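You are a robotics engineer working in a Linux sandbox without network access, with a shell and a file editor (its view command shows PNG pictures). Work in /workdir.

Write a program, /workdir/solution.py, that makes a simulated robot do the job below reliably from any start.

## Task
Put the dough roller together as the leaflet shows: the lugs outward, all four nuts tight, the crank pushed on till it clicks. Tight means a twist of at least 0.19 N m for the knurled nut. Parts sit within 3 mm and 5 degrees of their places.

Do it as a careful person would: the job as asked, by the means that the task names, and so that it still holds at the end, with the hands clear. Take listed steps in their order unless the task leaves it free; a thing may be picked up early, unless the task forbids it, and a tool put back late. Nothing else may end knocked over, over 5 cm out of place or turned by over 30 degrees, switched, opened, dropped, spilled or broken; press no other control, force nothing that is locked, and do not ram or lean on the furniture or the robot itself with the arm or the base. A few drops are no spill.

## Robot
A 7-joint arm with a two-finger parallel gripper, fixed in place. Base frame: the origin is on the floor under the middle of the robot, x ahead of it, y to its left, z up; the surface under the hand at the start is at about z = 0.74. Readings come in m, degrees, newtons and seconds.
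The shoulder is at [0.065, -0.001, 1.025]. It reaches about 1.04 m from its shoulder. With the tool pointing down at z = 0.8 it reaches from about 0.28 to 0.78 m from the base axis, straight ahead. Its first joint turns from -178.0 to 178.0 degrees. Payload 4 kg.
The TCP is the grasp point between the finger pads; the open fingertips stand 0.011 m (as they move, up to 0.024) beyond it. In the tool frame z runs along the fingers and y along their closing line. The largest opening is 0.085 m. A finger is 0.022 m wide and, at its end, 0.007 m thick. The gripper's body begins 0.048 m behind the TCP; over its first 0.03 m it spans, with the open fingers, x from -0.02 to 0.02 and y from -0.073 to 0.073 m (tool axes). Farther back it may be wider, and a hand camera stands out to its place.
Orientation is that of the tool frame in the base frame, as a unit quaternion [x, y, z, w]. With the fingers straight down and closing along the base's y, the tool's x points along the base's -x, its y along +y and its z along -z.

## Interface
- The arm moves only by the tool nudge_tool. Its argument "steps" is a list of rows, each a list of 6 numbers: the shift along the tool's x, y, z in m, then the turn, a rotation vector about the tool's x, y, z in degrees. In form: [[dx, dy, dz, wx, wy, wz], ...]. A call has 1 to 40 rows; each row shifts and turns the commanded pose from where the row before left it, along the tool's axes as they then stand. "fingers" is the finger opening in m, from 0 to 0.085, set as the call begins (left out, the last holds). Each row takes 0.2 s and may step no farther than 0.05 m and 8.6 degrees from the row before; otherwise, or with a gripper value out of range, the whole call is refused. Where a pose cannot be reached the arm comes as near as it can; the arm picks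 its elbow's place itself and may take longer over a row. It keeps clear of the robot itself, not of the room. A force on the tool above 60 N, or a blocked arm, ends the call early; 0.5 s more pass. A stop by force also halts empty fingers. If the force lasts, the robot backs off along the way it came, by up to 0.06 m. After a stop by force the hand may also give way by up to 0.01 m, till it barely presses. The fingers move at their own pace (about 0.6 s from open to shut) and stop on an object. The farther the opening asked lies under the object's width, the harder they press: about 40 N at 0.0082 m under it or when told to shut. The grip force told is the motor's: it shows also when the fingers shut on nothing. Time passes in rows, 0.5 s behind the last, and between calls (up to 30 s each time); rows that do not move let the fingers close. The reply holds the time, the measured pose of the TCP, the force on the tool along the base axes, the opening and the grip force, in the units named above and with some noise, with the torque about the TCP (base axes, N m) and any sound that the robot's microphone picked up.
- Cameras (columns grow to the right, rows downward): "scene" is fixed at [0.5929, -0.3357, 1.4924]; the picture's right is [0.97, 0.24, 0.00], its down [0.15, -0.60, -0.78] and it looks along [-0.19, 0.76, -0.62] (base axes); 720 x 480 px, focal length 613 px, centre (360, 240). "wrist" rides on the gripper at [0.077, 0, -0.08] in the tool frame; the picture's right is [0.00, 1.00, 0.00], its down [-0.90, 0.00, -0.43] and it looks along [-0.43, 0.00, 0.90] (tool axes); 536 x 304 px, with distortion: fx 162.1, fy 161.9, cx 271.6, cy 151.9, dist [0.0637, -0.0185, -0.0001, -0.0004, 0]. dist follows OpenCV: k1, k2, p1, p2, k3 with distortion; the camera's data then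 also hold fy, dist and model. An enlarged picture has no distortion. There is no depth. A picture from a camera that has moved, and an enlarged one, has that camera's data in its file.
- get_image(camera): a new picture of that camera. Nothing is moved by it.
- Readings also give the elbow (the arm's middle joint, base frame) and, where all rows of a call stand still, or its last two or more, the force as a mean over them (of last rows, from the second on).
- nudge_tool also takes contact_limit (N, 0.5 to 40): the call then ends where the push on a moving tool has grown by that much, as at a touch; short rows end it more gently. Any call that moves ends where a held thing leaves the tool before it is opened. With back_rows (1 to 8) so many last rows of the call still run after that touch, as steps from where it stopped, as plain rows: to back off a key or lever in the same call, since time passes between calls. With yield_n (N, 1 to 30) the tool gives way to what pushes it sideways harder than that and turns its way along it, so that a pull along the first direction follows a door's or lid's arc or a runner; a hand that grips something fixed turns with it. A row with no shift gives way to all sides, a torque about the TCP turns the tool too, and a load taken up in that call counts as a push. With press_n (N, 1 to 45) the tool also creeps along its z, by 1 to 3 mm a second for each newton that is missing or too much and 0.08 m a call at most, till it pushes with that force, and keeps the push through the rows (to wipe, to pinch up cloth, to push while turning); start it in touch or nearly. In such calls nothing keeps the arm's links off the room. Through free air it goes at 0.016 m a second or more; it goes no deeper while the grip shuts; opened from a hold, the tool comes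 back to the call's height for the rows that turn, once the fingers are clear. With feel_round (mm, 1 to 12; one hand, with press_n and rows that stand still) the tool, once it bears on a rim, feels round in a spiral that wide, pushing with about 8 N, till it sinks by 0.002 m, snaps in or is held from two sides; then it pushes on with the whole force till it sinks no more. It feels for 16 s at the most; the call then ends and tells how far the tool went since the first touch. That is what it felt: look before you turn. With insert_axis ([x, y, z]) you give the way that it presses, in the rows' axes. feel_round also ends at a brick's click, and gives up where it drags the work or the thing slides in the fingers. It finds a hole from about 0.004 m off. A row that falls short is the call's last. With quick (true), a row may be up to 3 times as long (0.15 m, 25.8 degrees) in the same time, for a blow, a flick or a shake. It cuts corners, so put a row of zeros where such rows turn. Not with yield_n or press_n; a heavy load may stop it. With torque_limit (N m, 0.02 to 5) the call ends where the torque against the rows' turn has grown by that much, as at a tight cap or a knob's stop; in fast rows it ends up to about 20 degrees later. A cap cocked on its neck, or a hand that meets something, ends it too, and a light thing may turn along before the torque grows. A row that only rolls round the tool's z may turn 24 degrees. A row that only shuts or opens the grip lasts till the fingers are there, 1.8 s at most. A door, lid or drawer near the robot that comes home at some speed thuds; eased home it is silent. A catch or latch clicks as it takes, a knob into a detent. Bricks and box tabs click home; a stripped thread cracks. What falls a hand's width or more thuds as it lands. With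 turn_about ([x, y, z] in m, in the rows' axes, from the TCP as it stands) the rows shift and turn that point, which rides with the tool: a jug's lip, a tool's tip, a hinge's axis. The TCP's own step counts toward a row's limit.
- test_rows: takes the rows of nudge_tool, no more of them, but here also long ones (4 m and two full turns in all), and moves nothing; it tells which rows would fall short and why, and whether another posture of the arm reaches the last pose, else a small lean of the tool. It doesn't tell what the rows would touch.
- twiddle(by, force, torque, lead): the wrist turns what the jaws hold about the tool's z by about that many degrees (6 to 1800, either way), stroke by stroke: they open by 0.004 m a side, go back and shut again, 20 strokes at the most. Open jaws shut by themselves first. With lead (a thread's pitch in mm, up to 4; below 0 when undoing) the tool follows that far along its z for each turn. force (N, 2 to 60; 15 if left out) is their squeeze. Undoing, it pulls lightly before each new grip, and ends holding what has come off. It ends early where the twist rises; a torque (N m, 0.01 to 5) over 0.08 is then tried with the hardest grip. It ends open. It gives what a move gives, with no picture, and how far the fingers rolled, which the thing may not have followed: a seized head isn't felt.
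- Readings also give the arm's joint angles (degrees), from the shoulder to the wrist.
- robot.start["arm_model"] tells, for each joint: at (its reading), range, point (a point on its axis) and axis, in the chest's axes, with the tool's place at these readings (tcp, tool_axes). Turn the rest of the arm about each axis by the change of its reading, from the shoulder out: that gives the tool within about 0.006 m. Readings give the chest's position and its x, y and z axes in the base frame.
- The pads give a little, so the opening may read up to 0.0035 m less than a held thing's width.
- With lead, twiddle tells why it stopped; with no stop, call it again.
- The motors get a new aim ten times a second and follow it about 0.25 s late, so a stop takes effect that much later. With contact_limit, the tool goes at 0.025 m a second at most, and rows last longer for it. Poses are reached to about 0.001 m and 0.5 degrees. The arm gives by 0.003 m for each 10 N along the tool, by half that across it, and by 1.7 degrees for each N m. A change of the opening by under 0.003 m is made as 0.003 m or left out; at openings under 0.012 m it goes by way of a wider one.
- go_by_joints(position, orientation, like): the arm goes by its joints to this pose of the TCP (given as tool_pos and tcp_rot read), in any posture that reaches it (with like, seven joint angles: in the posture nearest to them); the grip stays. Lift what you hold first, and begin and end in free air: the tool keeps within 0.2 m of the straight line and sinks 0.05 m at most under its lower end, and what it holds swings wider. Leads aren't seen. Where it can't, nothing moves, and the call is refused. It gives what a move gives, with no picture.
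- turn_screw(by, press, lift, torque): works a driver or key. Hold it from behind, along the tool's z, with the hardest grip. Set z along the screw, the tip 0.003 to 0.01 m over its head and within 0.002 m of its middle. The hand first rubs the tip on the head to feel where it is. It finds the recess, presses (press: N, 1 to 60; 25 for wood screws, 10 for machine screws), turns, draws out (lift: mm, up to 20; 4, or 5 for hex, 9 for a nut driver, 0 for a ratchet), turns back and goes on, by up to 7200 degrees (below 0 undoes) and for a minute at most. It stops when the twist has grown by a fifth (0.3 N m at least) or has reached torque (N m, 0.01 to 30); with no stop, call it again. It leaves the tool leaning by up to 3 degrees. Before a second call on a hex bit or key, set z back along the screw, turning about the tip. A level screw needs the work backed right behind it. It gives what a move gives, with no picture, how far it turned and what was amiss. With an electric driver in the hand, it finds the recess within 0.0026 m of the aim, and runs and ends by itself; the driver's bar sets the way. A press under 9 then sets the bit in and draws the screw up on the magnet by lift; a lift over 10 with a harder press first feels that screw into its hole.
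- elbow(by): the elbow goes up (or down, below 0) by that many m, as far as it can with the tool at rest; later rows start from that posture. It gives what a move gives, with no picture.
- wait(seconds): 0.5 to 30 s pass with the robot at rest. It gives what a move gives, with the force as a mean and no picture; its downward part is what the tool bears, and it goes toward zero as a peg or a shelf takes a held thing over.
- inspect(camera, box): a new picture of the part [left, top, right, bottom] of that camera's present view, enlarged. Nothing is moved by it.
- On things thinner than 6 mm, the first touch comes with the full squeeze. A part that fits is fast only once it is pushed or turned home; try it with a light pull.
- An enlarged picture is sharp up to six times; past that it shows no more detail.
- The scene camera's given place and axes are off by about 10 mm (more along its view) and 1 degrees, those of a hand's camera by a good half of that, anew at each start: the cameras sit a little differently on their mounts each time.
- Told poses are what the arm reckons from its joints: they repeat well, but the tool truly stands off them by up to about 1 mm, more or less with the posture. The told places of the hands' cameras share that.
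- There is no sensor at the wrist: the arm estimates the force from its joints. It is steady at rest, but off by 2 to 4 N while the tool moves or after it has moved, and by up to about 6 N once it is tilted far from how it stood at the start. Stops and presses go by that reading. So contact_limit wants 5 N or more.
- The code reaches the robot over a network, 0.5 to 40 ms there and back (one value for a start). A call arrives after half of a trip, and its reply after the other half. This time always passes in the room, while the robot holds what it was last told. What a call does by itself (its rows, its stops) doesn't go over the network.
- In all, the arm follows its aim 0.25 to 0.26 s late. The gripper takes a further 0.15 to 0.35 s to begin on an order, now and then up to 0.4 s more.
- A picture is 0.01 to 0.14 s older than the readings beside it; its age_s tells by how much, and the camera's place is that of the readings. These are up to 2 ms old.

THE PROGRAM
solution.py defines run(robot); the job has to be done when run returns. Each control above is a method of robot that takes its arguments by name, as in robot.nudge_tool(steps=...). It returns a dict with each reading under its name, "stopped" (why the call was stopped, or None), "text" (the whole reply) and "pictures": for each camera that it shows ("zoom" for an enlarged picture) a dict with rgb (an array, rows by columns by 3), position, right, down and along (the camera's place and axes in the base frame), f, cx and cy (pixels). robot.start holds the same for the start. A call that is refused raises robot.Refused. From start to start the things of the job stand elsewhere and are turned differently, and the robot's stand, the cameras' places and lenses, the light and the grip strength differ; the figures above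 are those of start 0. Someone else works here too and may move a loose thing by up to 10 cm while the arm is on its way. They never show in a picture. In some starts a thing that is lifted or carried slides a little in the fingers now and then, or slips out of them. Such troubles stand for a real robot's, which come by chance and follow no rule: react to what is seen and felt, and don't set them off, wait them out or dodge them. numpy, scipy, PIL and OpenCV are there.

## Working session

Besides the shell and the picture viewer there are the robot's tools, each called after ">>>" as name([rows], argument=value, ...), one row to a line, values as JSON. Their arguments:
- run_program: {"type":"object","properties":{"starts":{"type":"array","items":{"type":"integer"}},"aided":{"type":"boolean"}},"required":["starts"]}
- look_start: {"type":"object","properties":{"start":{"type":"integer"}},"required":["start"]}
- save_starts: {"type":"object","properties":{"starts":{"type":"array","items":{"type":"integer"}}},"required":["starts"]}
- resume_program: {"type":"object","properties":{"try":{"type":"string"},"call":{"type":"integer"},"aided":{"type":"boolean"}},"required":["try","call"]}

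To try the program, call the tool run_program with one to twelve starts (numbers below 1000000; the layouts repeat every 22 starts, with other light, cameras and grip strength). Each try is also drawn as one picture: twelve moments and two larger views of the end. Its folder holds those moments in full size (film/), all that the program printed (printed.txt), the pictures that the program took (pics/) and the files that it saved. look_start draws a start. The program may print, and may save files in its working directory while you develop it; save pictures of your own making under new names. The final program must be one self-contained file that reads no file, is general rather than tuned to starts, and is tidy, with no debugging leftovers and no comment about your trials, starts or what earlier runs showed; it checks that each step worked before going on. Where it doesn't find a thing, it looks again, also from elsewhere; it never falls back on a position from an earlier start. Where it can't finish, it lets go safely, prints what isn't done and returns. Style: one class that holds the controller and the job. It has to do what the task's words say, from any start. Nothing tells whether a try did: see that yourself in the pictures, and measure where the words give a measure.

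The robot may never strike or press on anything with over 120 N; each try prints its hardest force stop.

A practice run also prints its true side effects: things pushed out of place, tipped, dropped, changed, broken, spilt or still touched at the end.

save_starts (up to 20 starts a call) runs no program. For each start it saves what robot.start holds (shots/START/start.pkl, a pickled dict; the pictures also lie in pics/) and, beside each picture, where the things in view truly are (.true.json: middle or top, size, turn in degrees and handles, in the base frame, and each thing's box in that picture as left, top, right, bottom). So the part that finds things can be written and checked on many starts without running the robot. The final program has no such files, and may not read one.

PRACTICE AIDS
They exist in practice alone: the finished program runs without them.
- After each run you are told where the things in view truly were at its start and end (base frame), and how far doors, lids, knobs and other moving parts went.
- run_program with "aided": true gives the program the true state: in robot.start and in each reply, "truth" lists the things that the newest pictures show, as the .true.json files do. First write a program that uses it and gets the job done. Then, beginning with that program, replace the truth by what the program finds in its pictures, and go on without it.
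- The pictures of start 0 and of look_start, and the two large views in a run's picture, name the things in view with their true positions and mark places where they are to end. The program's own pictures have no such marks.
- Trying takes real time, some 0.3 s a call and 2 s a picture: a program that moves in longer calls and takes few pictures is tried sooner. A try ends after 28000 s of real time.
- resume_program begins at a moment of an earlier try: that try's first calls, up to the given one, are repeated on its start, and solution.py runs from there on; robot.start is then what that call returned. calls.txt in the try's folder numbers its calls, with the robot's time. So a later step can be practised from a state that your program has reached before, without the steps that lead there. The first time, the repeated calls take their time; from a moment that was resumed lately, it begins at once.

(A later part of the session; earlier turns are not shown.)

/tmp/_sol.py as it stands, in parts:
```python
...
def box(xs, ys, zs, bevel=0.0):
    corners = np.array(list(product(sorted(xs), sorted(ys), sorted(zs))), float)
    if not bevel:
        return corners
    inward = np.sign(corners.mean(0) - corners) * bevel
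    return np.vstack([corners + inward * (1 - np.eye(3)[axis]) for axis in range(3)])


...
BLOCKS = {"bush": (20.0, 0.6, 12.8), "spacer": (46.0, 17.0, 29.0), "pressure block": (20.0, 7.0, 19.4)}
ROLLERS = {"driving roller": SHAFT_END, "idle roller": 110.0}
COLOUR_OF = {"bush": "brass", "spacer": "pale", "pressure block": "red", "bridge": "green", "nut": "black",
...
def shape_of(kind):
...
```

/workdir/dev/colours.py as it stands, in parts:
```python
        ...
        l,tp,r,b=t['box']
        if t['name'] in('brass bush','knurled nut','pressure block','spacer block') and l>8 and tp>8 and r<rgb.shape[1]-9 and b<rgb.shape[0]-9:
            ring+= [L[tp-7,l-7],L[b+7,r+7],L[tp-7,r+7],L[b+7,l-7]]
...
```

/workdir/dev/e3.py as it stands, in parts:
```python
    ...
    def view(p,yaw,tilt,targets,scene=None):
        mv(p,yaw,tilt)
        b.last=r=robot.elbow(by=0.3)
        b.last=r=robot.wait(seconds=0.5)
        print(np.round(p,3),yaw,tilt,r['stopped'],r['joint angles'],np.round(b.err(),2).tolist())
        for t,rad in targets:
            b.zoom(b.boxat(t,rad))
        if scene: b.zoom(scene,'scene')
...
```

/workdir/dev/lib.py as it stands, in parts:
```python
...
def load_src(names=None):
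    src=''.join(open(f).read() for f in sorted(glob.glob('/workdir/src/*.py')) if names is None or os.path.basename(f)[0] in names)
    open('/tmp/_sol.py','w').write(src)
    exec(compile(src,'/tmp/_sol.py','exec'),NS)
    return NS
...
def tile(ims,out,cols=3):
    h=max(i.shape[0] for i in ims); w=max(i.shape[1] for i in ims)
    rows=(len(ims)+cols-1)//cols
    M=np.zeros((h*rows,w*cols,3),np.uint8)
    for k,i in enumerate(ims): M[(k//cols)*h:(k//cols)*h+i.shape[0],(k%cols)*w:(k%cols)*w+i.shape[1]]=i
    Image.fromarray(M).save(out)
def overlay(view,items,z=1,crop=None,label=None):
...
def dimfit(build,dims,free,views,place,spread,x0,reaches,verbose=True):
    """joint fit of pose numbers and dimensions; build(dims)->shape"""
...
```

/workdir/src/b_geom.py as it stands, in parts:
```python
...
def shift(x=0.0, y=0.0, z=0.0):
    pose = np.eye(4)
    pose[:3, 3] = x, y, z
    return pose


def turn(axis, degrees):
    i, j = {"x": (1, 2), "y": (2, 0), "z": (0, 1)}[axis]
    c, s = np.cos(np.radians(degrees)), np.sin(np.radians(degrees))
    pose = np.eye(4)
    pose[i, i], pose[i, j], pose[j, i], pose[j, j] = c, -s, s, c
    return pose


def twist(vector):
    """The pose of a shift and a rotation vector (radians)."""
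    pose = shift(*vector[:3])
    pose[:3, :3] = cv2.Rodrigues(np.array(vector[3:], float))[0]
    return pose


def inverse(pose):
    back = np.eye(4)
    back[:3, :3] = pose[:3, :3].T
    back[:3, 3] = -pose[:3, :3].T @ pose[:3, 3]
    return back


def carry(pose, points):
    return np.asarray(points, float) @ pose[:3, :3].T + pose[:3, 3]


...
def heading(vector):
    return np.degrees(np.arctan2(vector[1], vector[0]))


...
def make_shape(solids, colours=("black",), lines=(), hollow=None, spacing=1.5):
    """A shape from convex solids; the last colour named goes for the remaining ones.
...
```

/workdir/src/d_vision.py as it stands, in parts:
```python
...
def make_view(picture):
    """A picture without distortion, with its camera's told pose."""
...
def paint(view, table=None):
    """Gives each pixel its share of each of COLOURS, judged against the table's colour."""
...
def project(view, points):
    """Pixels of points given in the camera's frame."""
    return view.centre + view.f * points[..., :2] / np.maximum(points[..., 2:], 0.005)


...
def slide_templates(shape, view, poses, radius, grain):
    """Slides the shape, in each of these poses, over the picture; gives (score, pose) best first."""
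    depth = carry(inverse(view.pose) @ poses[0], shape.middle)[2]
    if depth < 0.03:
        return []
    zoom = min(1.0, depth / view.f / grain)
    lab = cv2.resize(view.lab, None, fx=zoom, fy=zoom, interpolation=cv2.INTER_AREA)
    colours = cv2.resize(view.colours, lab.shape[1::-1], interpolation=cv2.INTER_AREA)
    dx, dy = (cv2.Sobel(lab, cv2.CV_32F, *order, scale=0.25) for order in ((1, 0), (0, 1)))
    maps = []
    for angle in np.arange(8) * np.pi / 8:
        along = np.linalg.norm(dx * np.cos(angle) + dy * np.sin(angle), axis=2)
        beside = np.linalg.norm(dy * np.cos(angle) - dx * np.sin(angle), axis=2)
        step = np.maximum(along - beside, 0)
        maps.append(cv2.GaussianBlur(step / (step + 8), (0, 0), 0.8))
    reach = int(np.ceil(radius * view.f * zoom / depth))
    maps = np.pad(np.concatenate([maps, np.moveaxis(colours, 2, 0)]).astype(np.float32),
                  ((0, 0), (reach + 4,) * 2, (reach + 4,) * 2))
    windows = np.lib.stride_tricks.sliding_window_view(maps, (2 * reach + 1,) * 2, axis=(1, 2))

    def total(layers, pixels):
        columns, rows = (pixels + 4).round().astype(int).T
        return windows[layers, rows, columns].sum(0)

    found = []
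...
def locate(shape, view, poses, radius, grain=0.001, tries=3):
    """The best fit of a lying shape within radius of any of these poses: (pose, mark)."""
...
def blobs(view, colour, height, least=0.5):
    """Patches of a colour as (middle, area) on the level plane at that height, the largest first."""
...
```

```bash
cd /workdir && cat dev/lib.py dev/t_frame.py dev/base.py dev/mont.py
```

```text
import glob,json,os,sys
import numpy as np, cv2
from PIL import Image
NS={}
def load_src(names=None):
    src=''.join(open(f).read() for f in sorted(glob.glob('/workdir/src/*.py')) if names is None or os.path.basename(f)[0] in names)
    open('/tmp/_sol.py','w').write(src)
    exec(compile(src,'/tmp/_sol.py','exec'),NS)
    return NS
def pic(run,n,kind=None):
    d=glob.glob(f'/workdir/runs/{run}*')[0] if not run.startswith('/') else run
    f=[g for g in glob.glob(f'{d}/pics/*.png') if int(os.path.basename(g).split('_')[0])==n and (kind is None or kind in g)][0]
    j=json.load(open(f[:-4]+'.json'))
    j={k:(np.array(v) if isinstance(v,list) else v) for k,v in j.items()}
    j['rgb']=np.array(Image.open(f).convert('RGB')); j['name']=os.path.basename(f)
    return j
def tile(ims,out,cols=3):
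    h=max(i.shape[0] for i in ims); w=max(i.shape[1] for i in ims)
    rows=(len(ims)+cols-1)//cols
    M=np.zeros((h*rows,w*cols,3),np.uint8)
    for k,i in enumerate(ims): M[(k//cols)*h:(k//cols)*h+i.shape[0],(k%cols)*w:(k%cols)*w+i.shape[1]]=i
    Image.fromarray(M).save(out)
def overlay(view,items,z=1,crop=None,label=None):
    im=cv2.resize(view.rgb,None,fx=z,fy=z,interpolation=cv2.INTER_CUBIC) if z!=1 else view.rgb.copy()
    for k,(sh,pose) in enumerate(items):
        e=NS['visible_edges'](sh,pose,view,1500)
        for p,o in zip(e.pixels,e.outline):
            q=(p+0.5)*z-0.5
            cv2.circle(im,(int(round(q[0]*16)),int(round(q[1]*16))),10,(255,0,255) if o else (0,255,255),-1,cv2.LINE_AA,4)
    if label: cv2.putText(im,label,(3,12),cv2.FONT_HERSHEY_SIMPLEX,0.4,(255,255,0),1)
    return im
def dimfit(build,dims,free,views,place,spread,x0,reaches,verbose=True):
    """joint fit of pose numbers and dimensions; build(dims)->shape"""
    from scipy.spatial import cKDTree
    g=NS; x=np.array(x0,float); dims=dict(dims); spread=np.array(spread,float)
    for reach in reaches:
        sh=build(dims); D=[]
        key=lambda s:np.c_[s.points*1000,np.abs(s.tangents)*0.3,(s.left+s.right)*0.3]
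        for k in free:
            s2=build({**dims,k:dims[k]+0.003})
            dd,i=cKDTree(key(s2)).query(key(sh)); d=(s2.points[i]-sh.points)/0.003; d[dd>0.02]=0; D.append(d)
        rows=[]
        for v in views:
            pose,v.pose=place(x,v); e=g['visible_edges'](sh,pose,v,800)
            if len(e.points)<6: continue
            px=int(np.clip(np.ceil(reach*np.median(e.scale)),2,45)); off,st=g['edge_peaks'](v,e,px)
            def ac(xx,P):
                po,ca=place(xx,v); return ((g['project'](v,g['carry'](g['inverse'](ca)@po,P))-e.pixels)*e.normals).sum(1)
            J=[ac(x+s,e.points)*1e3 for s in np.diag(spread*1e-3)]+[ac(x,e.points+d[e.index]*1e-3)*1e3*3 for d in D]
            rows.append((np.column_stack(J),off,st,px,e))
        n=len(x)+len(free); mv=np.zeros(n)
        for nar in (0.7,0.5,0.35,0.25):
            H=np.eye(n); b=-(np.r_[x/spread,np.zeros(len(free))]+mv); R=[]
            for J,off,st,px,e in rows:
                m=off-(J@mv)[:,None]; w=st**2/(st**2+36)/(1+(m/max(0.7,px*nar))**2)**2
                pk=np.arange(len(m)),(w*np.sqrt(st)).argmax(1); ww=w[pk]*np.where(e.outline,1,.5)
                H+=J.T@(J*ww[:,None]); b+=J.T@(ww*m[pk]); R.append(np.median(np.abs(m[pk])))
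            mv+=np.linalg.solve(H,b)
        x=x+mv[:len(x)]*spread
        for k,d in zip(free,mv[len(x):]): dims[k]+=3*d
    if verbose: print({k:round(float(dims[k]),2) for k in free},'res',np.round(R,2))
    for v in views: v.pose=place(x,v)[1]
    return x,dims
import sys,time,pickle; sys.path.insert(0,'/workdir/dev')
from lib import *
globals().update(load_src('abcd'))
sh=shape_of('frame'); ims=[]; out={}
for s in range(20):
    d=pickle.load(open(f'shots/{s}/start.pkl','rb'))
    t=time.time()
    v=paint(make_view(d['pictures']['scene']))
    B=blobs(v,'green',0.80)
    m,a=B[0]
    pose,mark=locate(sh,v,[shift(m[0],m[1],.74)@turn('z',y) for y in range(0,360,5)],0.13,0.004)
    t=time.time()-t
    # correct the scene camera's error with the true places of the small parts
    T=[t for c in ('scene','wrist') for t in json.load(open(f'shots/{s}/pics/000_{c}.true.json'))['things']]
    off=[]
    for col,name,h in (('red','pressure block',.752),('black','knurled nut',.75),('brass','brass bush',.752)):
        for mm,aa in blobs(v,col,h):
            if 3e-4<aa<2.5e-3:
                c=[np.array(q['centre'])-mm for q in T if q['name']==name]
                c=min(c,key=np.linalg.norm)
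                if np.linalg.norm(c)<.06: off.append(c)
    off=np.median(off,0); out[s]=shift(off[0],off[1],0)@pose
    print(s,round(mark,2),pose[:2,3].round(3),round(heading(pose[:3,0]),1),'rel az',round(wrap(heading(pose[:3,1])-heading(pose[:3,3]-(.06,0,0)))),'r',np.hypot(*(out[s][:2,3]-(.06,0))).round(2),off.round(3),round(t,1))
    c=project(v,carry(inverse(v.pose),carry(pose,sh.middle))).astype(int)
    im=overlay(v,[(sh,pose)]); ims.append(im[max(0,c[1]-100):c[1]+100,max(0,c[0]-110):c[0]+110])
pickle.dump(out,open('dev/frames.pkl','wb'))
tile(ims,'dev/m.png',7)
import numpy as np, pickle, time
from scipy.spatial.transform import Rotation as Rot
def down(yaw, tilt=0.0):
    """tool x along yaw (deg) ; tilt>0: the hand leans toward tool +x (camera side)"""
    c,s=np.cos(np.radians(yaw)),np.sin(np.radians(yaw))
    R=np.array([[c,s,0],[s,-c,0],[0,0,-1.0]])
    return R@Rot.from_euler('y',-tilt,degrees=True).as_matrix()
class Bot:
    def __init__(s,robot):
        s.r=robot; s.last=robot.start; s.shots=[]
        s.sync()
    def sync(s):
        s.p=np.array(s.last['tool_pos'],float); s.R=Rot.from_quat(s.last['tcp_rot']).as_matrix()
    def rows(s,p,R,step=0.04,turn=8.0):
        rv=Rot.from_matrix(s.R.T@R).as_rotvec(degrees=True)
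        n=int(max(1,np.ceil(np.linalg.norm(p-s.p)/step),np.ceil(np.linalg.norm(rv)/turn)))
        out=[];Rc=s.R.copy();d=(p-s.p)/n;dR=Rot.from_rotvec(rv/n,degrees=True).as_matrix()
        for i in range(n):
            out.append([*map(float,Rc.T@d),*map(float,rv/n)]);Rc=Rc@dR
        return out
    def go(s,p,R=None,step=0.04,turn=8.0,**kw):
        p=np.array(p,float);R=s.R if R is None else R
        rows=s.rows(p,R,step,turn)
        for i in range(0,len(rows),40):
            s.last=s.r.nudge_tool(steps=rows[i:i+40],**kw)
        s.p,s.R=p,R
        return s.last
    def err(s):
        return (np.array(s.last['tool_pos'])-s.p)*1000, Rot.from_matrix(Rot.from_quat(s.last['tcp_rot']).as_matrix()@s.R.T).as_rotvec(degrees=True)
    def pic(s,cam='wrist'):
        r=s.r.get_image(camera=cam); return r
    def zoom(s,box,cam='wrist'):
        r=s.r.inspect(camera=cam,box=[float(b) for b in box]); return r
CAM_P=np.array([0.077,0,-0.08])
def cam_axes():
    a=np.radians(25.4)
    return np.array([[0,1,0],[-np.cos(a),0,-np.sin(a)],[-np.sin(a),0,np.cos(a)]])
def boxat(s,pt,rad):
    R=Rot.from_quat(s.last['tcp_rot']).as_matrix(); p=np.array(s.last['tool_pos'])
    q=cam_axes()@(R.T@(np.array(pt)-p)-CAM_P)
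    x,y=q[0]/q[2],q[1]/q[2]; r2=x*x+y*y; k=1+0.0637*r2-0.0185*r2*r2
    u,v=271.6+162.1*x*k,151.9+161.9*y*k
    h=max(25.5,162*rad/q[2]); w=h*536/304
    if w>268: w=268;h=152
    u=np.clip(u,w,536-w); v=np.clip(v,h,304-h)
    return [u-w,v-h,u+w,v+h]
Bot.boxat=boxat
def yawof(R):
    return np.degrees(np.arctan2(R[0,1],-R[1,1]))
def goyaw(s,p,yaw,tilt=0,**kw):
    """turn through the side away from the robot"""
    p=np.array(p,float)
    az0=np.degrees(np.arctan2(s.p[1],s.p[0]-0.06)); az1=np.degrees(np.arctan2(p[1],p[0]-.06))
    y0=yawof(s.R); t0=np.degrees(np.arcsin(s.R[2,0]))*-1
    j7=s.last['joint angles'][6]
    r0=(y0-az0+180)%360-180
    if abs(r0)>150: r0=r0%360 if j7>0 else r0%360-360
    r1=(yaw-az1+180)%360-180
    y0=az0+r0;y1=az1+r1
    n=int(max(1,np.ceil(abs(y1-y0)/7),np.ceil(np.linalg.norm(p-s.p)/0.04),np.ceil(abs(tilt-t0)/4)))
    rows=[];p0=s.p.copy()
    for i in range(1,n+1):
        f=i/n; q=p0+(p-p0)*f; R=down(y0+(y1-y0)*f,t0+(tilt-t0)*f)
        rows+=s.rows(q,R,0.049,8.5); s.p,s.R=q,R
    for i in range(0,len(rows),40):
        s.last=s.r.nudge_tool(steps=rows[i:i+40],**kw)
    return s.last
Bot.goyaw=goyaw
import sys,glob,os,numpy as np
from PIL import Image,ImageDraw
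def mont(files,out,cols=3,scale=1.0,size=(536,306)):
    w,h=int(size[0]*scale),int(size[1]*scale)
    rows=(len(files)+cols-1)//cols
    M=Image.new('RGB',(w*cols,h*rows))
    for i,f in enumerate(files):
        im=Image.open(f).convert('RGB'); im.thumbnail((w,h),Image.LANCZOS) if im.width>=w or im.height>h else None
        if im.width<w and im.height<h-3: im=im.resize((w,int(im.height*w/im.width)),Image.LANCZOS)
        ImageDraw.Draw(im).text((2,2),os.path.basename(f)[:-4],fill=(255,255,0))
        M.paste(im,((i%cols)*w,(i//cols)*h))
    M.save(out)
if __name__=='__main__':
    run,a,b=sys.argv[1],int(sys.argv[2]),int(sys.argv[3])
    cols=int(sys.argv[4]) if len(sys.argv)>4 else 3
    sc=float(sys.argv[5]) if len(sys.argv)>5 else 1
    d=glob.glob(f'/workdir/runs/{run}*')[0]
    fs=[f for f in sorted(glob.glob(d+'/pics/*.png'),key=lambda f:int(os.path.basename(f).split('_')[0])) if a<=int(os.path.basename(f).split('_')[0])<=b]
    mont(fs,'/workdir/dev/m.png',cols,sc); print(len(fs))
```

```bash
cd /workdir && python3 - <<'E'
import re
s=open('src/d_vision.py').read()
s=s.replace("""    colours = cv2.resize(view.colours, lab.shape[1::-1], interpolation=cv2.INTER_AREA)
""","""    colours = [cv2.resize(layer, lab.shape[1::-1], interpolation=cv2.INTER_AREA) for layer in cv2.split(view.colours)]
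""")
s=s.replace("np.concatenate([maps, np.moveaxis(colours, 2, 0)])","np.array(maps + colours)")
open('src/d_vision.py','w').write(s)
E
python3 dev/t_frame.py
```

```text
0 0.65 [0.373 0.484] -44.9 rel az -12 r 0.55 [ 0.012 -0.034 -0.002] 0.4
1 0.72 [0.335 0.392] -47.1 rel az -12 r 0.51 [ 0.014  0.026 -0.002] 0.3
2 0.6 [0.488 0.064] -90.2 rel az -9 r 0.43 [ 0.001 -0.018 -0.002] 0.3
3 0.55 [0.32  0.444] -45.5 rel az -15 r 0.52 [-0.007  0.006 -0.002] 0.3
4 0.62 [0.351 0.444] -45.7 rel az -13 r 0.51 [-0.002 -0.024 -0.002] 0.3
5 0.62 [0.606 0.041] -89.6 rel az -4 r 0.53 [-0.017  0.011 -0.002] 0.3
6 0.59 [ 0.335 -0.44 ] -134.7 rel az 13 r 0.52 [-0.023 -0.016 -0.002] 0.4
7 0.68 [ 0.481 -0.253] -89.8 rel az 31 r 0.5 [ 0.007  0.003 -0.002] 0.3
numpy/_core/fromnumeric.py:3860: RuntimeWarning: Mean of empty slice.
  return _methods._mean(a, axis=axis, dtype=dtype,
numpy/_core/_methods.py:144: RuntimeWarning: invalid value encountered in scalar divide
  ret = ret.dtype.type(ret / rcount)
Traceback (most recent call last):
  File "/workdir/dev/t_frame.py", line 22, in <module>
    off=np.median(off,0); out[s]=shift(off[0],off[1],0)@pose
                                       ~~~^^^
IndexError: invalid index to scalar variable.
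```

View /workdir/start0/pics/000_scene.png

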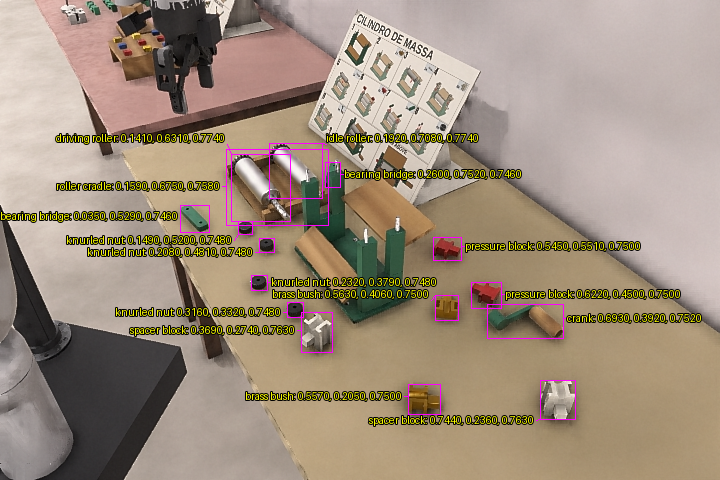

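```bash
cd /workdir && python3 - <<'E'
s=open('dev/t_frame.py').read()
s=s.replace("if np.linalg.norm(c)<.06: off.append(c)","if np.linalg.norm(c)<.09: off.append(c)")
s=s.replace("off=np.median(off,0);","off=np.median(off,0) if off else np.zeros(3);")
open('dev/t_frame.py','w').write(s)
E
python3 dev/t_frame.py
```

```text
0 0.65 [0.373 0.484] -44.9 rel az -12 r 0.55 [ 0.012 -0.034 -0.002] 0.5
1 0.72 [0.335 0.392] -47.1 rel az -12 r 0.51 [ 0.014  0.026 -0.002] 0.4
2 0.6 [0.488 0.064] -90.2 rel az -9 r 0.43 [ 0.001 -0.018 -0.002] 0.6
3 0.55 [0.32  0.444] -45.5 rel az -15 r 0.52 [-0.007  0.006 -0.002] 0.3
4 0.62 [0.351 0.444] -45.7 rel az -13 r 0.51 [-0.002 -0.024 -0.002] 0.3
5 0.62 [0.606 0.041] -89.6 rel az -4 r 0.53 [-0.017  0.011 -0.002] 0.3
6 0.59 [ 0.335 -0.44 ] -134.7 rel az 13 r 0.52 [-0.023 -0.016 -0.002] 0.3
7 0.68 [ 0.481 -0.253] -89.8 rel az 31 r 0.5 [ 0.007  0.003 -0.002] 0.2
8 0.41 [0.394 0.365] -45.4 rel az -3 r 0.5 [ 0.054 -0.054 -0.002] 0.4
9 0.6 [0.437 0.277] -90.3 rel az -37 r 0.49 [ 0.003  0.026 -0.002] 0.6
10 0.63 [ 0.45  -0.397] -90.2 rel az 45 r 0.55 [-0.012 -0.003 -0.002] 0.3
11 0.65 [0.456 0.383] -44.2 rel az 2 r 0.55 [-0.006 -0.001 -0.002] 0.4
12 0.55 [0.387 0.339] -43.8 rel az 0 r 0.5 [ 0.032  0.005 -0.002] 0.4
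13 0.67 [0.572 0.05 ] -89.5 rel az -5 r 0.53 [ 0.017 -0.001 -0.002] 0.3
14 0.47 [0.559 0.277] -46.3 rel az 15 r 0.56 [-0.029  0.024 -0.002] 0.3
15 0.61 [0.552 0.13 ] -88.1 rel az -13 r 0.49 [-0.011 -0.027 -0.002] 0.3
16 0.63 [ 0.356 -0.485] -180.0 rel az -31 r 0.57 [-0.004 -0.004 -0.002] 0.3
17 0.63 [0.385 0.384] -45.3 rel az -5 r 0.5 [ 0.001 -0.004 -0.002] 0.3
18 0.67 [0.579 0.334] -90.4 rel az -33 r 0.64 [ 0.014  0.016 -0.002] 0.3
19 0.71 [0.434 0.392] -44.3 rel az -1 r 0.55 [ 0.017 -0.009 -0.002] 0.3
```

View /workdir/dev/m.png

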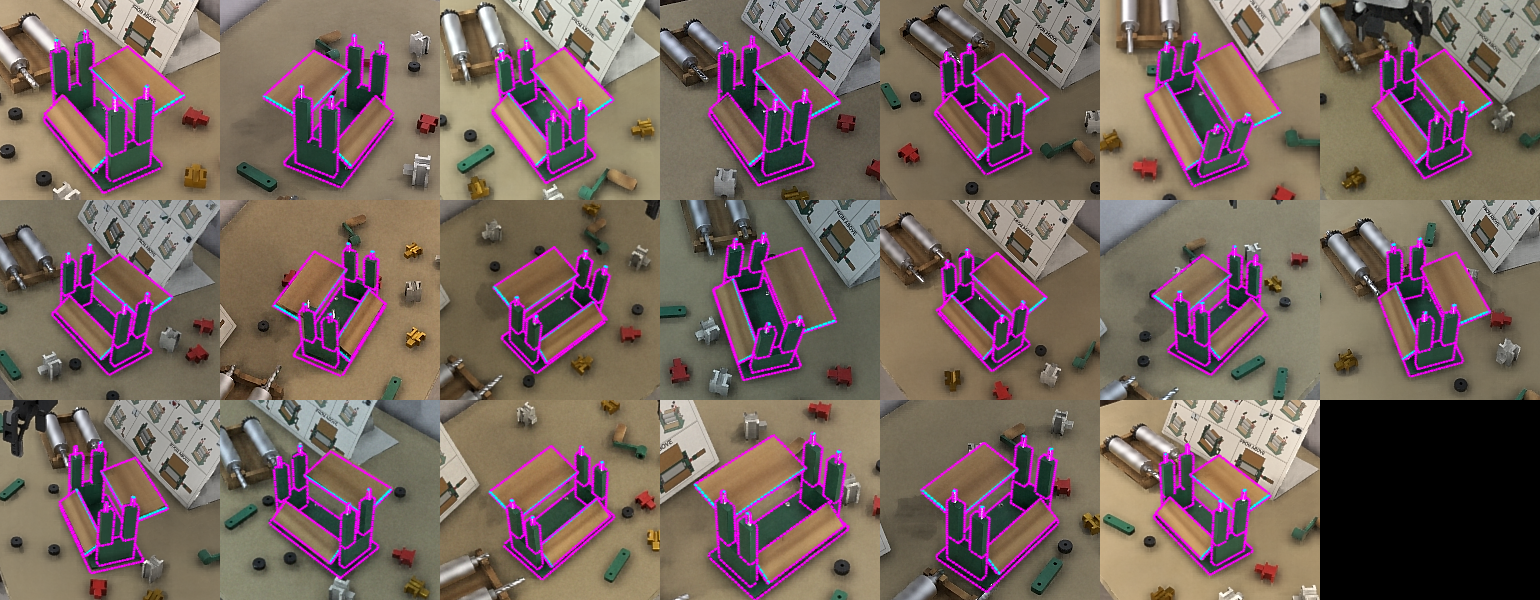

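```bash
cd /workdir && cat shots/0/pics/000_scene.true.json | head -c 1800; echo; cat > dev/dist.py <<'E'
import sys,time,pickle; sys.path.insert(0,'/workdir/dev')
from lib import *
globals().update(load_src('abcd'))
F=pickle.load(open('dev/frames.pkl','rb'))
im=np.full((900,1300,3),255,np.uint8)
def px(p): return (int(650+p[0]*1200),int(480-p[1]*1200))
cv2.rectangle(im,px((-.112,-.06)),px((.112,.06)),(0,100,0),1); cv2.rectangle(im,px((-.089,.03)),px((.089,.115)),(150,100,0),1)
col={'brass bush':(200,160,0),'spacer block':(120,120,120),'pressure block':(255,0,0),'knurled nut':(0,0,0),'bearing bridge':(0,160,0),'crank':(0,0,255),'driving roller':(0,200,200),'idle roller':(200,0,200),'roller cradle':(140,70,0)}
names=set()
for s in range(20):
    T={}
    for c in ('scene','wrist'):
        for t in json.load(open(f'shots/{s}/pics/000_{c}.true.json'))['things']:
            T[tuple(np.round(t['centre'],3))]=t
    T=list(T.values())
    P=np.array([t['centre'] for t in T])
    mind=9
    for i,t in enumerate(T):
        names.add(t['name'])
        q=carry(inverse(F[s]),t['centre'])
        cv2.circle(im,px(q),4,col.get(t['name'],(255,128,0)),-1)
        if t['name'] in('crank','roller cradle'):
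            y=np.radians(t['turn'][2] if isinstance(t.get('turn'),list) else t.get('yaw',t.get('turn',0)))-np.radians(heading(F[s][:3,0]))
            cv2.line(im,px(q),px(q[:2]+.02*np.array([np.cos(y),np.sin(y)])),col[t['name']],1)
        if 'roller' not in t['name']:
            for j,u in enumerate(T):
                if j!=i and 'roller' not in u['name']: mind=min(mind,np.linalg.norm(P[i,:2]-P[j,:2]))
    b=carry(inverse(F[s]),(.06,0,.74)); cv2.putText(im,str(s),px(b),0,.5,(0,0,0))
    print(s,len(T),round(mind,3))
print(names)
Image.fromarray(im).save('dev/m.png')
E
python3 dev/dist.py
```

```text
{"time_s": 0.0, "things": [{"name": "brass bush", "centre": [0.563, 0.406, 0.75], "size": [0.044, 0.036, 0.02], "yaw": 95.0, "tilt": 0, "foot_top_z": [0.74, 0.76], "box": [435, 295, 458, 320]}, {"name": "brass bush", "centre": [0.557, 0.205, 0.75], "size": [0.044, 0.036, 0.02], "yaw": 8.0, "tilt": 0, "foot_top_z": [0.74, 0.76], "box": [408, 384, 440, 414]}, {"name": "spacer block", "centre": [0.369, 0.274, 0.763], "size": [0.044, 0.036, 0.046], "yaw": -120.0, "tilt": 0, "foot_top_z": [0.74, 0.786], "box": [301, 312, 332, 352]}, {"name": "spacer block", "centre": [0.744, 0.236, 0.763], "size": [0.044, 0.036, 0.046], "yaw": -78.0, "tilt": 0, "foot_top_z": [0.74, 0.786], "box": [540, 380, 575, 419]}, {"name": "pressure block", "centre": [0.545, 0.551, 0.75], "size": [0.044, 0.036, 0.02], "yaw": -15.0, "tilt": 0, "foot_top_z": [0.74, 0.76], "box": [433, 237, 461, 260]}, {"name": "pressure block", "centre": [0.622, 0.45, 0.75], "size": [0.044, 0.036, 0.02], "yaw": 163.0, "tilt": 0, "foot_top_z": [0.74, 0.76], "box": [471, 282, 501, 308]}, {"name": "driving roller", "centre": [0.141, 0.631, 0.774], "size": [0.046, 0.046, 0.258], "yaw": -135.0, "tilt": 90, "foot_top_z": [0.747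, 0.8], "box": [231, 154, 290, 221]}, {"name": "idle roller", "centre": [0.192, 0.708, 0.774], "size": [0.046, 0.046, 0.22], "yaw": -135.0, "tilt": 90, "foot_top_z": [0.748, 0.8], "box": [269, 143, 322, 198]}, {"name": "bearing bridge", "centre": [0.035, 0.529, 0.746], "size": [0.022, 0.084, 0.012], "yaw": -127.0, "tilt": 0, "foot_top_z": [0.74, 0.752], "box": [180, 205, 209, 232]}, {"name": "bearing bridge", "centre": [0.26, 0.752, 0.746], "size": [0.022, 0.084, 0.012], "yaw": -173.0, "tilt": 0, "foot_top_z": [0.74, 0.752], "box": [325, 162, 340, 187]}, {"name": "knurled nut", "centre": [0.232, 0.379, 0.
0 16 0.071
1 15 0.082
2 16 0.062
3 15 0.06
4 15 0.061
5 15 0.081
6 15 0.056
7 16 0.063
8 15 0.053
9 15 0.074
10 16 0.075
11 14 0.066
12 15 0.07
13 16 0.058
14 15 0.072
15 15 0.064
16 15 0.053
17 15 0.057
18 15 0.066
19 15 0.061
{'brass bush', 'driving roller', 'knurled nut', 'crank', 'bearing bridge', 'pressure block', 'roller cradle', 'spacer block', 'idle roller'}
```

View /workdir/dev/m.png

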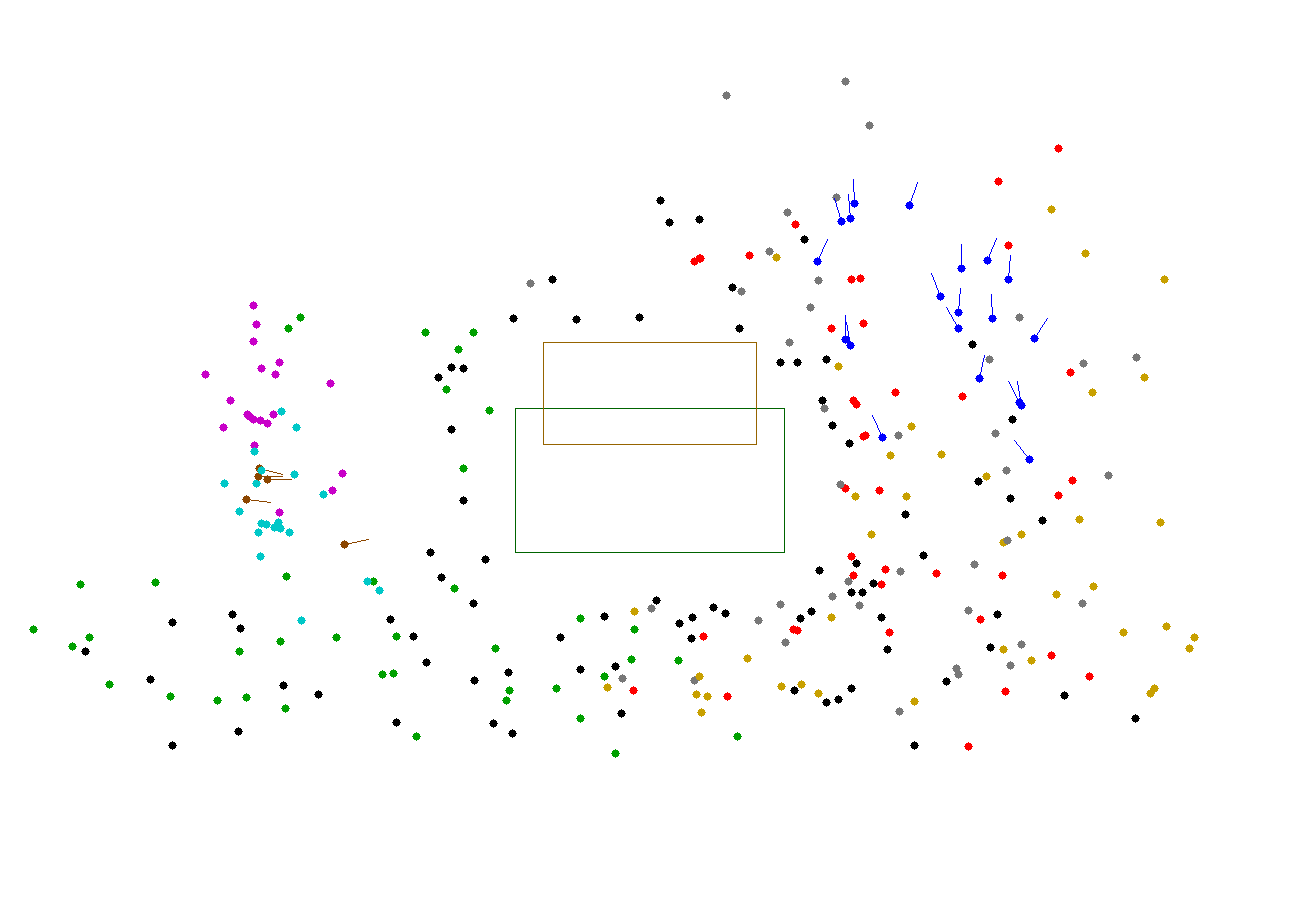

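```bash
cd /workdir && python3 - <<'E'
import sys; sys.path.insert(0,'dev')
from lib import *
ims=[]
for s in (0,2,3,5,7,11,13,14,17):
    im=np.array(Image.open(f'shots/{s}/pics/000_scene.png').convert('RGB'))
    ims.append(cv2.resize(im,None,fx=.7,fy=.7,interpolation=cv2.INTER_AREA))
tile(ims,'dev/m.png',3)
E
```

```text
(no output)
```

View /workdir/dev/m.png

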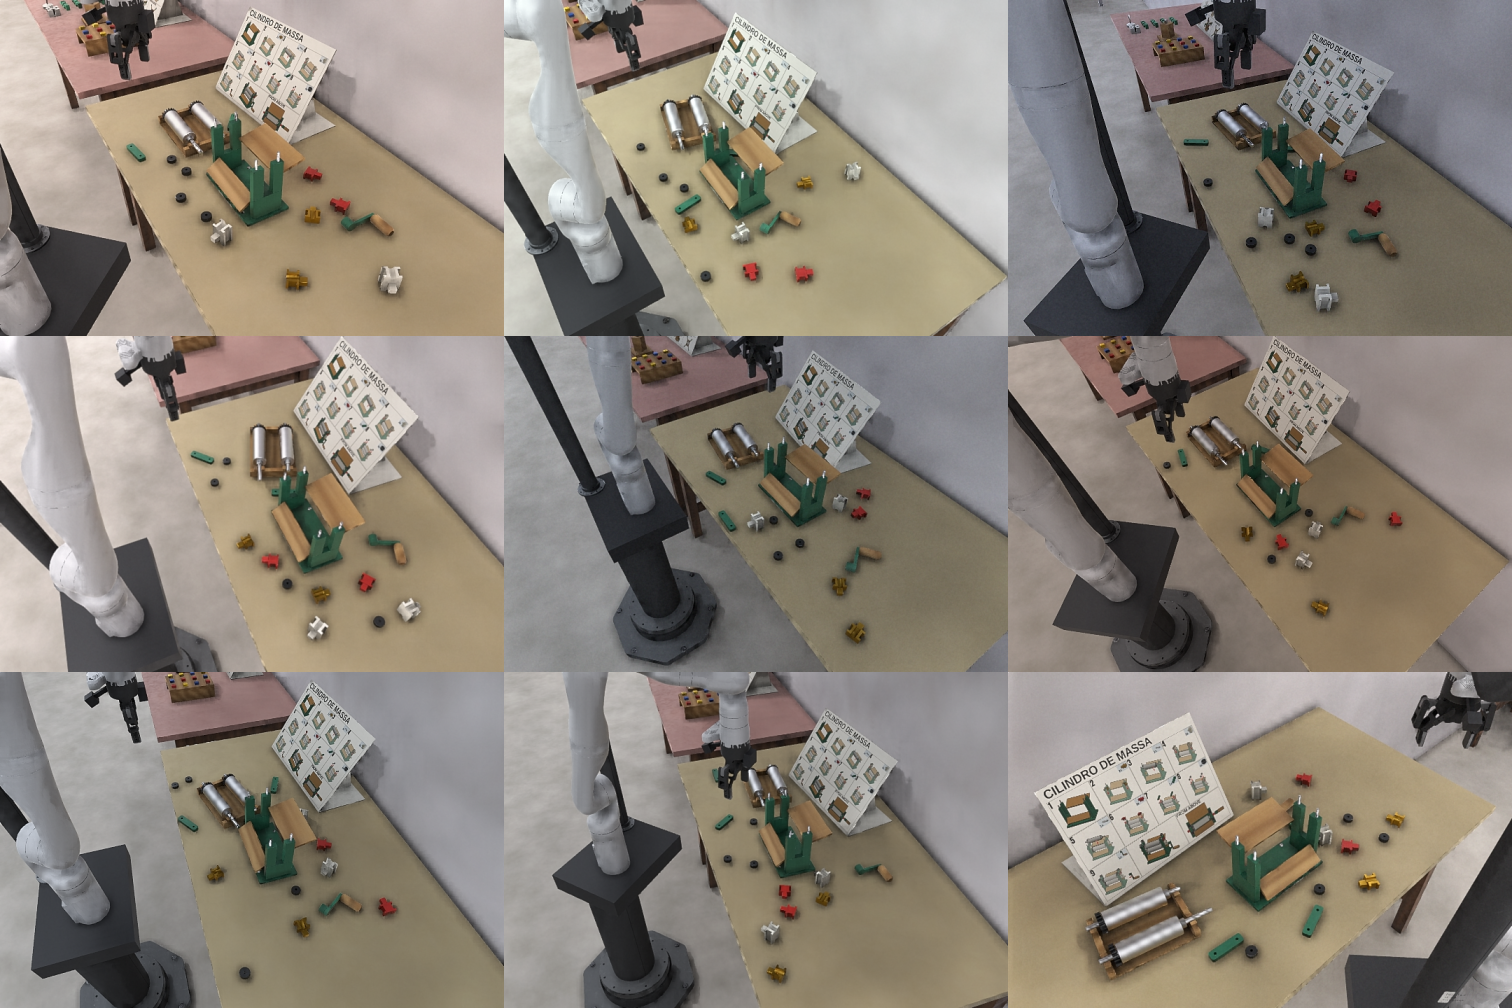

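```bash
cd /workdir && cat > dev/leaf.py <<'E'
import sys,time,pickle; sys.path.insert(0,'/workdir/dev')
from lib import *
from scipy.optimize import least_squares
globals().update(load_src('abcd'))
F=pickle.load(open('dev/frames.pkl','rb'))
d=pickle.load(open(f'shots/17/start.pkl','rb')); v=paint(make_view(d['pictures']['scene']))
pts=np.array([(37,164),(257,57),(326,213),(113,331)],float)
def corners(x):
    P=shift(x[0],x[1],.742)@turn('z',x[2])@turn('x',x[3])
    return carry(P,[(-x[4]/2,x[5],0),(x[4]/2,x[5],0),(x[4]/2,0,0),(-x[4]/2,0,0)])
r=least_squares(lambda x:(project(v,carry(inverse(v.pose),corners(x)))-pts).ravel(),[.3,.7,-45,50,.4,.3])
print(r.x,r.fun.round(1)); print(carry(inverse(F[17]),corners(r.x)).round(3))
E
python3 dev/leaf.py
```

```text
[  0.41672632   0.65899944 -47.92783249  57.00592397   0.42300706
   0.30105599] [-9.2 -1.5  4.6  5.6 -2.8 -0.5  8.3 -3.2]
[[-0.38   0.392  0.254]
 [ 0.042  0.373  0.254]
 [ 0.035  0.209  0.002]
 [-0.388  0.228  0.002]]
```

```bash
cd /workdir && cat > dev/leaf.py <<'E'
import sys,time,pickle; sys.path.insert(0,'/workdir/dev')
from lib import *
globals().update(load_src('abcd'))
F=pickle.load(open('dev/frames.pkl','rb'))
def build(d): return make_shape([carry(turn('x',d['lean']),box((-d['w']/2,d['w']/2),(0,d['h']),(0,3)))],['pale'],spacing=5)
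D=dict(lean=58,w=420,h=297); ims=[]; fr=shape_of('frame')
for s in range(20):
    d=pickle.load(open(f'shots/{s}/start.pkl','rb')); v=paint(make_view(d['pictures']['scene']))
    m,a=blobs(v,'green',0.80)[0]
    fp,mark=locate(fr,v,[shift(m[0],m[1],.74)@turn('z',y) for y in range(0,360,5)],0.13,0.004)
    v.blockers=[(fr,fp)]
    sh=build(D)
    pose,mark=locate(sh,v,[fp@shift(-.2,.22,0)@turn('z',y) for y in range(-24,25,3)],0.15,0.005)
    if pose is None: print(s,None); continue
    x,dd=dimfit(build,D,['lean','w','h'],[v],lambda x,vv:(pose@twist(x),vv.pose),[.01,.01,1e-4,1e-5,1e-5,.1],np.zeros(6),[.02,.01,.006,.004],verbose=False)
    p2=pose@twist(x); rel=inverse(fp)@p2
    print(s,round(mark,2),rel[:2,3].round(3),round(heading(rel[:3,0]),1),{k:round(float(q),1) for k,q in dd.items()})
    ims.append(cv2.resize(overlay(v,[(build(dd),p2)]),None,fx=.42,fy=.42,interpolation=cv2.INTER_AREA))
tile(ims,'dev/m.png',5)
E
python3 dev/leaf.py
```

```text
0 0.41 [-0.341  0.223] 2.2 {'lean': 60.4, 'w': 423.7, 'h': 295.2}
1 0.3 [-0.322  0.23 ] 5.0 {'lean': 60.0, 'w': 425.8, 'h': 299.0}
2 0.64 [-0.261  0.167] 4.3 {'lean': 58.2, 'w': 421.7, 'h': 293.7}
3 0.46 [-0.257  0.205] 4.7 {'lean': 59.8, 'w': 401.2, 'h': 289.6}
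4 0.54 [-0.243  0.237] 2.7 {'lean': 60.0, 'w': 434.9, 'h': 301.0}
5 0.44 [-0.286  0.202] -1.7 {'lean': 61.0, 'w': 417.8, 'h': 304.5}
6 0.52 [-0.178  0.195] 4.2 {'lean': 57.4, 'w': 412.8, 'h': 300.4}
7 0.54 [-0.22   0.206] -9.0 {'lean': 59.9, 'w': 418.1, 'h': 301.5}
8 0.44 [-0.302  0.218] 1.4 {'lean': 62.4, 'w': 404.5, 'h': 294.4}
9 0.34 [-0.388  0.176] 11.2 {'lean': 62.9, 'w': 424.4, 'h': 298.6}
10 0.59 [-0.256  0.204] 8.8 {'lean': 60.3, 'w': 422.4, 'h': 294.5}
11 0.59 [-0.247  0.222] -2.6 {'lean': 59.8, 'w': 425.8, 'h': 299.4}
12 0.32 [-0.369  0.198] 5.3 {'lean': 51.8, 'w': 422.7, 'h': 286.3}
13 0.43 [-0.313  0.223] 3.6 {'lean': 59.6, 'w': 399.3, 'h': 296.7}
14 0.48 [-0.212  0.194] 9.7 {'lean': 60.1, 'w': 404.1, 'h': 293.9}
15 0.35 [-0.363  0.219] -13.1 {'lean': 57.7, 'w': 417.2, 'h': 291.9}
16 0.7 [-0.246  0.2  ] 8.1 {'lean': 59.6, 'w': 419.7, 'h': 299.9}
17 0.61 [-0.158  0.213] 4.2 {'lean': 61.4, 'w': 420.8, 'h': 298.1}
18 0.34 [-0.396  0.18 ] -9.3 {'lean': 61.8, 'w': 416.0, 'h': 295.8}
19 0.58 [-0.209  0.196] 10.0 {'lean': 58.1, 'w': 422.5, 'h': 300.2}
```

```bash
cd /workdir && python3 - <<'E'
import pickle,numpy as np
for s in (0,5,10,16,18):
    d=pickle.load(open(f'shots/{s}/start.pkl','rb'))
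    if s==0:
        print({k:v for k,v in d.items() if k not in('pictures','text')})
    print(s,d['tool_pos'],d['tcp_rot'],d['joint angles'],d['chest position'],d['chest axes'],d['arm_model']['joints'][1] if 'joints' in d['arm_model'] else '')
    w=d['pictures']['wrist']; print({k:v for k,v in w.items() if k!='rgb'})
E
cat runs/00*start0/calls.txt | grep -i -m5 go_by; ls runs; grep -rh -i "go_by\|joints" runs/*/printed.txt | head -5
```

```text
{'stopped': None, 'clock': 0.0, 'tool_pos': [0.1366, 0.439, 1.0716], 'tcp_rot': [0.0, 1.0, 0.0, 0.0], 'wrist_force': [0.0, 0.0, 0.0], 'torque': [0.0, 0.0, 0.0], 'opening': 0.0851, 'grip_force': 0.0, 'joint angles': [80.0, 18.6, 0.2, 79.2, -0.1, 82.2, 100.1], 'elbow': [0.0881, 0.1308, 1.424], 'chest position': [0.0001, 0.0, 1.0249], 'chest axes': [[1.0, -0.0002, 0.0], [0.0002, 1.0, 0.0], [0.0, 0.0, 1.0]], 'arm_model': {'at': [80.05, 18.58, 0.17, 79.17, -0.07, 82.24, 100.13], 'range': [[-175.0, 175.0], [-126.0, 126.0], [-175.0, 175.0], [2.0, 145.0], [-175.0, 175.0], [-117.0, 117.0], [-175.0, 175.0]], 'point': [[0.06, 0.0, -0.1284], [0.0653, -0.0009, 0.0], [0.0832, 0.064, 0.1994], [0.0885, 0.1311, 0.3988], [0.1185, 0.3355, 0.3707], [0.1368, 0.4389, 0.3564], [0.1366, 0.439, 0.189]], 'axis': [[0.0, 0.0, 1.0], [-0.9849, 0.1729, 0.0], [-0.0551, -0.3138, -0.9479], [-0.9844, 0.1757, -0.001], [-0.1742, -0.9754, 0.1348], [-0.9844, 0.1759, 0.0003], [0.0003, -0.0003, 1.0]], 'slides': [False, False, False, False, False, False, False], 'tcp': [0.1365, 0.439, 0.0469], 'tool_axes': [[-1.0, 0.0, 0.0003], [0.0, 1.0, 0.0003], [-0.0003, 0.0003, -1.0]]}}
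0 [0.1366, 0.439, 1.0716] [0.0, 1.0, 0.0, 0.0] [80.0, 18.6, 0.2, 79.2, -0.1, 82.2, 100.1] [0.0001, 0.0, 1.0249] [[1.0, -0.0002, 0.0], [0.0002, 1.0, 0.0], [0.0, 0.0, 1.0]] 
{'position': array([0.0595, 0.439 , 1.1515]), 'right': array([-4.e-04,  1.e+00,  8.e-04]), 'down': array([ 0.9027, -0.    ,  0.4303]), 'along': array([ 4.303e-01,  8.000e-04, -9.027e-01]), 'f': 162.1, 'cx': 271.6, 'cy': 151.9, 'fy': 161.9, 'dist': array([ 0.0637, -0.0185, -0.0001, -0.0004,  0.    ]), 'model': 'radial', 'age_s': 0.032}
5 [0.3262, 0.3243, 1.0873] [0.0, 1.0, 0.0, -0.001] [46.9, 15.0, -4.7, 81.4, 1.2, 83.7, 128.4] [-0.0003, -0.0001, 1.0246] [[1.0, 0.0, 0.0], [0.0, 1.0, 0.0], [0.0, 0.0, 1.0]] 
{'position': array([0.2496, 0.3245, 1.1672]), 'right': array([-4.0e-04,  1.0e+00, -1.1e-03]), 'down': array([9.031e-01, 8.000e-04, 4.293e-01]), 'along': array([ 4.293e-01, -8.000e-04, -9.031e-01]), 'f': 162.1, 'cx': 271.6, 'cy': 151.9, 'fy': 161.9, 'dist': array([ 0.0637, -0.0185, -0.0001, -0.0004,  0.    ]), 'model': 'radial', 'age_s': 0.049}
10 [0.3882, -0.204, 1.1251] [0.001, 1.0, 0.0, 0.001] [-11.2, 9.9, 26.0, 81.8, -4.4, 89.2, -143.2] [0.0, 0.0, 1.0247] [[1.0, 0.0, 0.0], [0.0, 1.0, 0.0], [0.0, 0.0, 1.0]] 
{'position': array([ 0.3113, -0.2039,  1.2047]), 'right': array([0.0044, 1.    , 0.    ]), 'down': array([ 0.9016, -0.0039,  0.4324]), 'along': array([ 0.4324, -0.002 , -0.9016]), 'f': 162.1, 'cx': 271.6, 'cy': 151.9, 'fy': 161.9, 'dist': array([ 0.0637, -0.0185, -0.0001, -0.0004,  0.    ]), 'model': 'radial', 'age_s': 0.021}
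16 [0.2586, -0.273, 1.1623] [-0.001, 1.0, 0.001, -0.001] [-54.1, 3.4, 0.1, 81.7, 0.1, 95.0, -125.8] [-0.0001, -0.0001, 1.0249] [[1.0, 0.0, 0.0], [0.0, 1.0, 0.0], [0.0, 0.0, 1.0]] 
{'position': array([ 0.1817, -0.273 ,  1.2421]), 'right': array([-0.0021,  1.    ,  0.0023]), 'down': array([9.036e-01, 9.000e-04, 4.284e-01]), 'along': array([ 0.4284,  0.0029, -0.9036]), 'f': 162.1, 'cx': 271.6, 'cy': 151.9, 'fy': 161.9, 'dist': array([ 0.0637, -0.0185, -0.0001, -0.0004,  0.    ]), 'model': 'radial', 'age_s': 0.107}
18 [0.4056, 0.1323, 1.1422] [0.0, 1.0, 0.0, 0.0] [-18.6, 12.5, -50.5, 79.4, 9.6, 92.5, 149.1] [0.0, -0.0001, 1.0248] [[1.0, 0.0, 0.0], [0.0, 1.0, 0.0], [0.0, 0.0, 1.0]] 
{'position': array([0.3286, 0.1322, 1.2218]), 'right': array([3.0e-04, 1.0e+00, 1.2e-03]), 'down': array([ 9.033e-01, -7.000e-04,  4.292e-01]), 'along': array([ 0.4292,  0.001 , -0.9033]), 'f': 162.1, 'cx': 271.6, 'cy': 151.9, 'fy': 161.9, 'dist': array([ 0.0637, -0.0185, -0.0001, -0.0004,  0.    ]), 'model': 'radial', 'age_s': 0.031}
7 5.2 s go_by_joints
002_start0
003_start0
004_start0
005_start2
006_start2
joints allow a turn about the tool's z of: [360.0, -10.0]
dict_keys(['stopped', 'text', 'clock', 'tool_pos', 'tcp_rot', 'wrist_force', 'torque', 'opening', 'grip_force', 'joint angles', 'elbow', "joints allow a turn about the tool's z of", 'chest position', 'chest axes', 'pictures']) [] (array([ 0.9, -0.7,  0.1]), array([-0.14976711,  0.06203557,  0.17800764]))
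joints allow a turn about the tool's z of: [250.0, -190.0]
joints allow a turn about the tool's z of: [300.0, -140.0]
joints allow a turn about the tool's z of: [240.0, -180.0]
```

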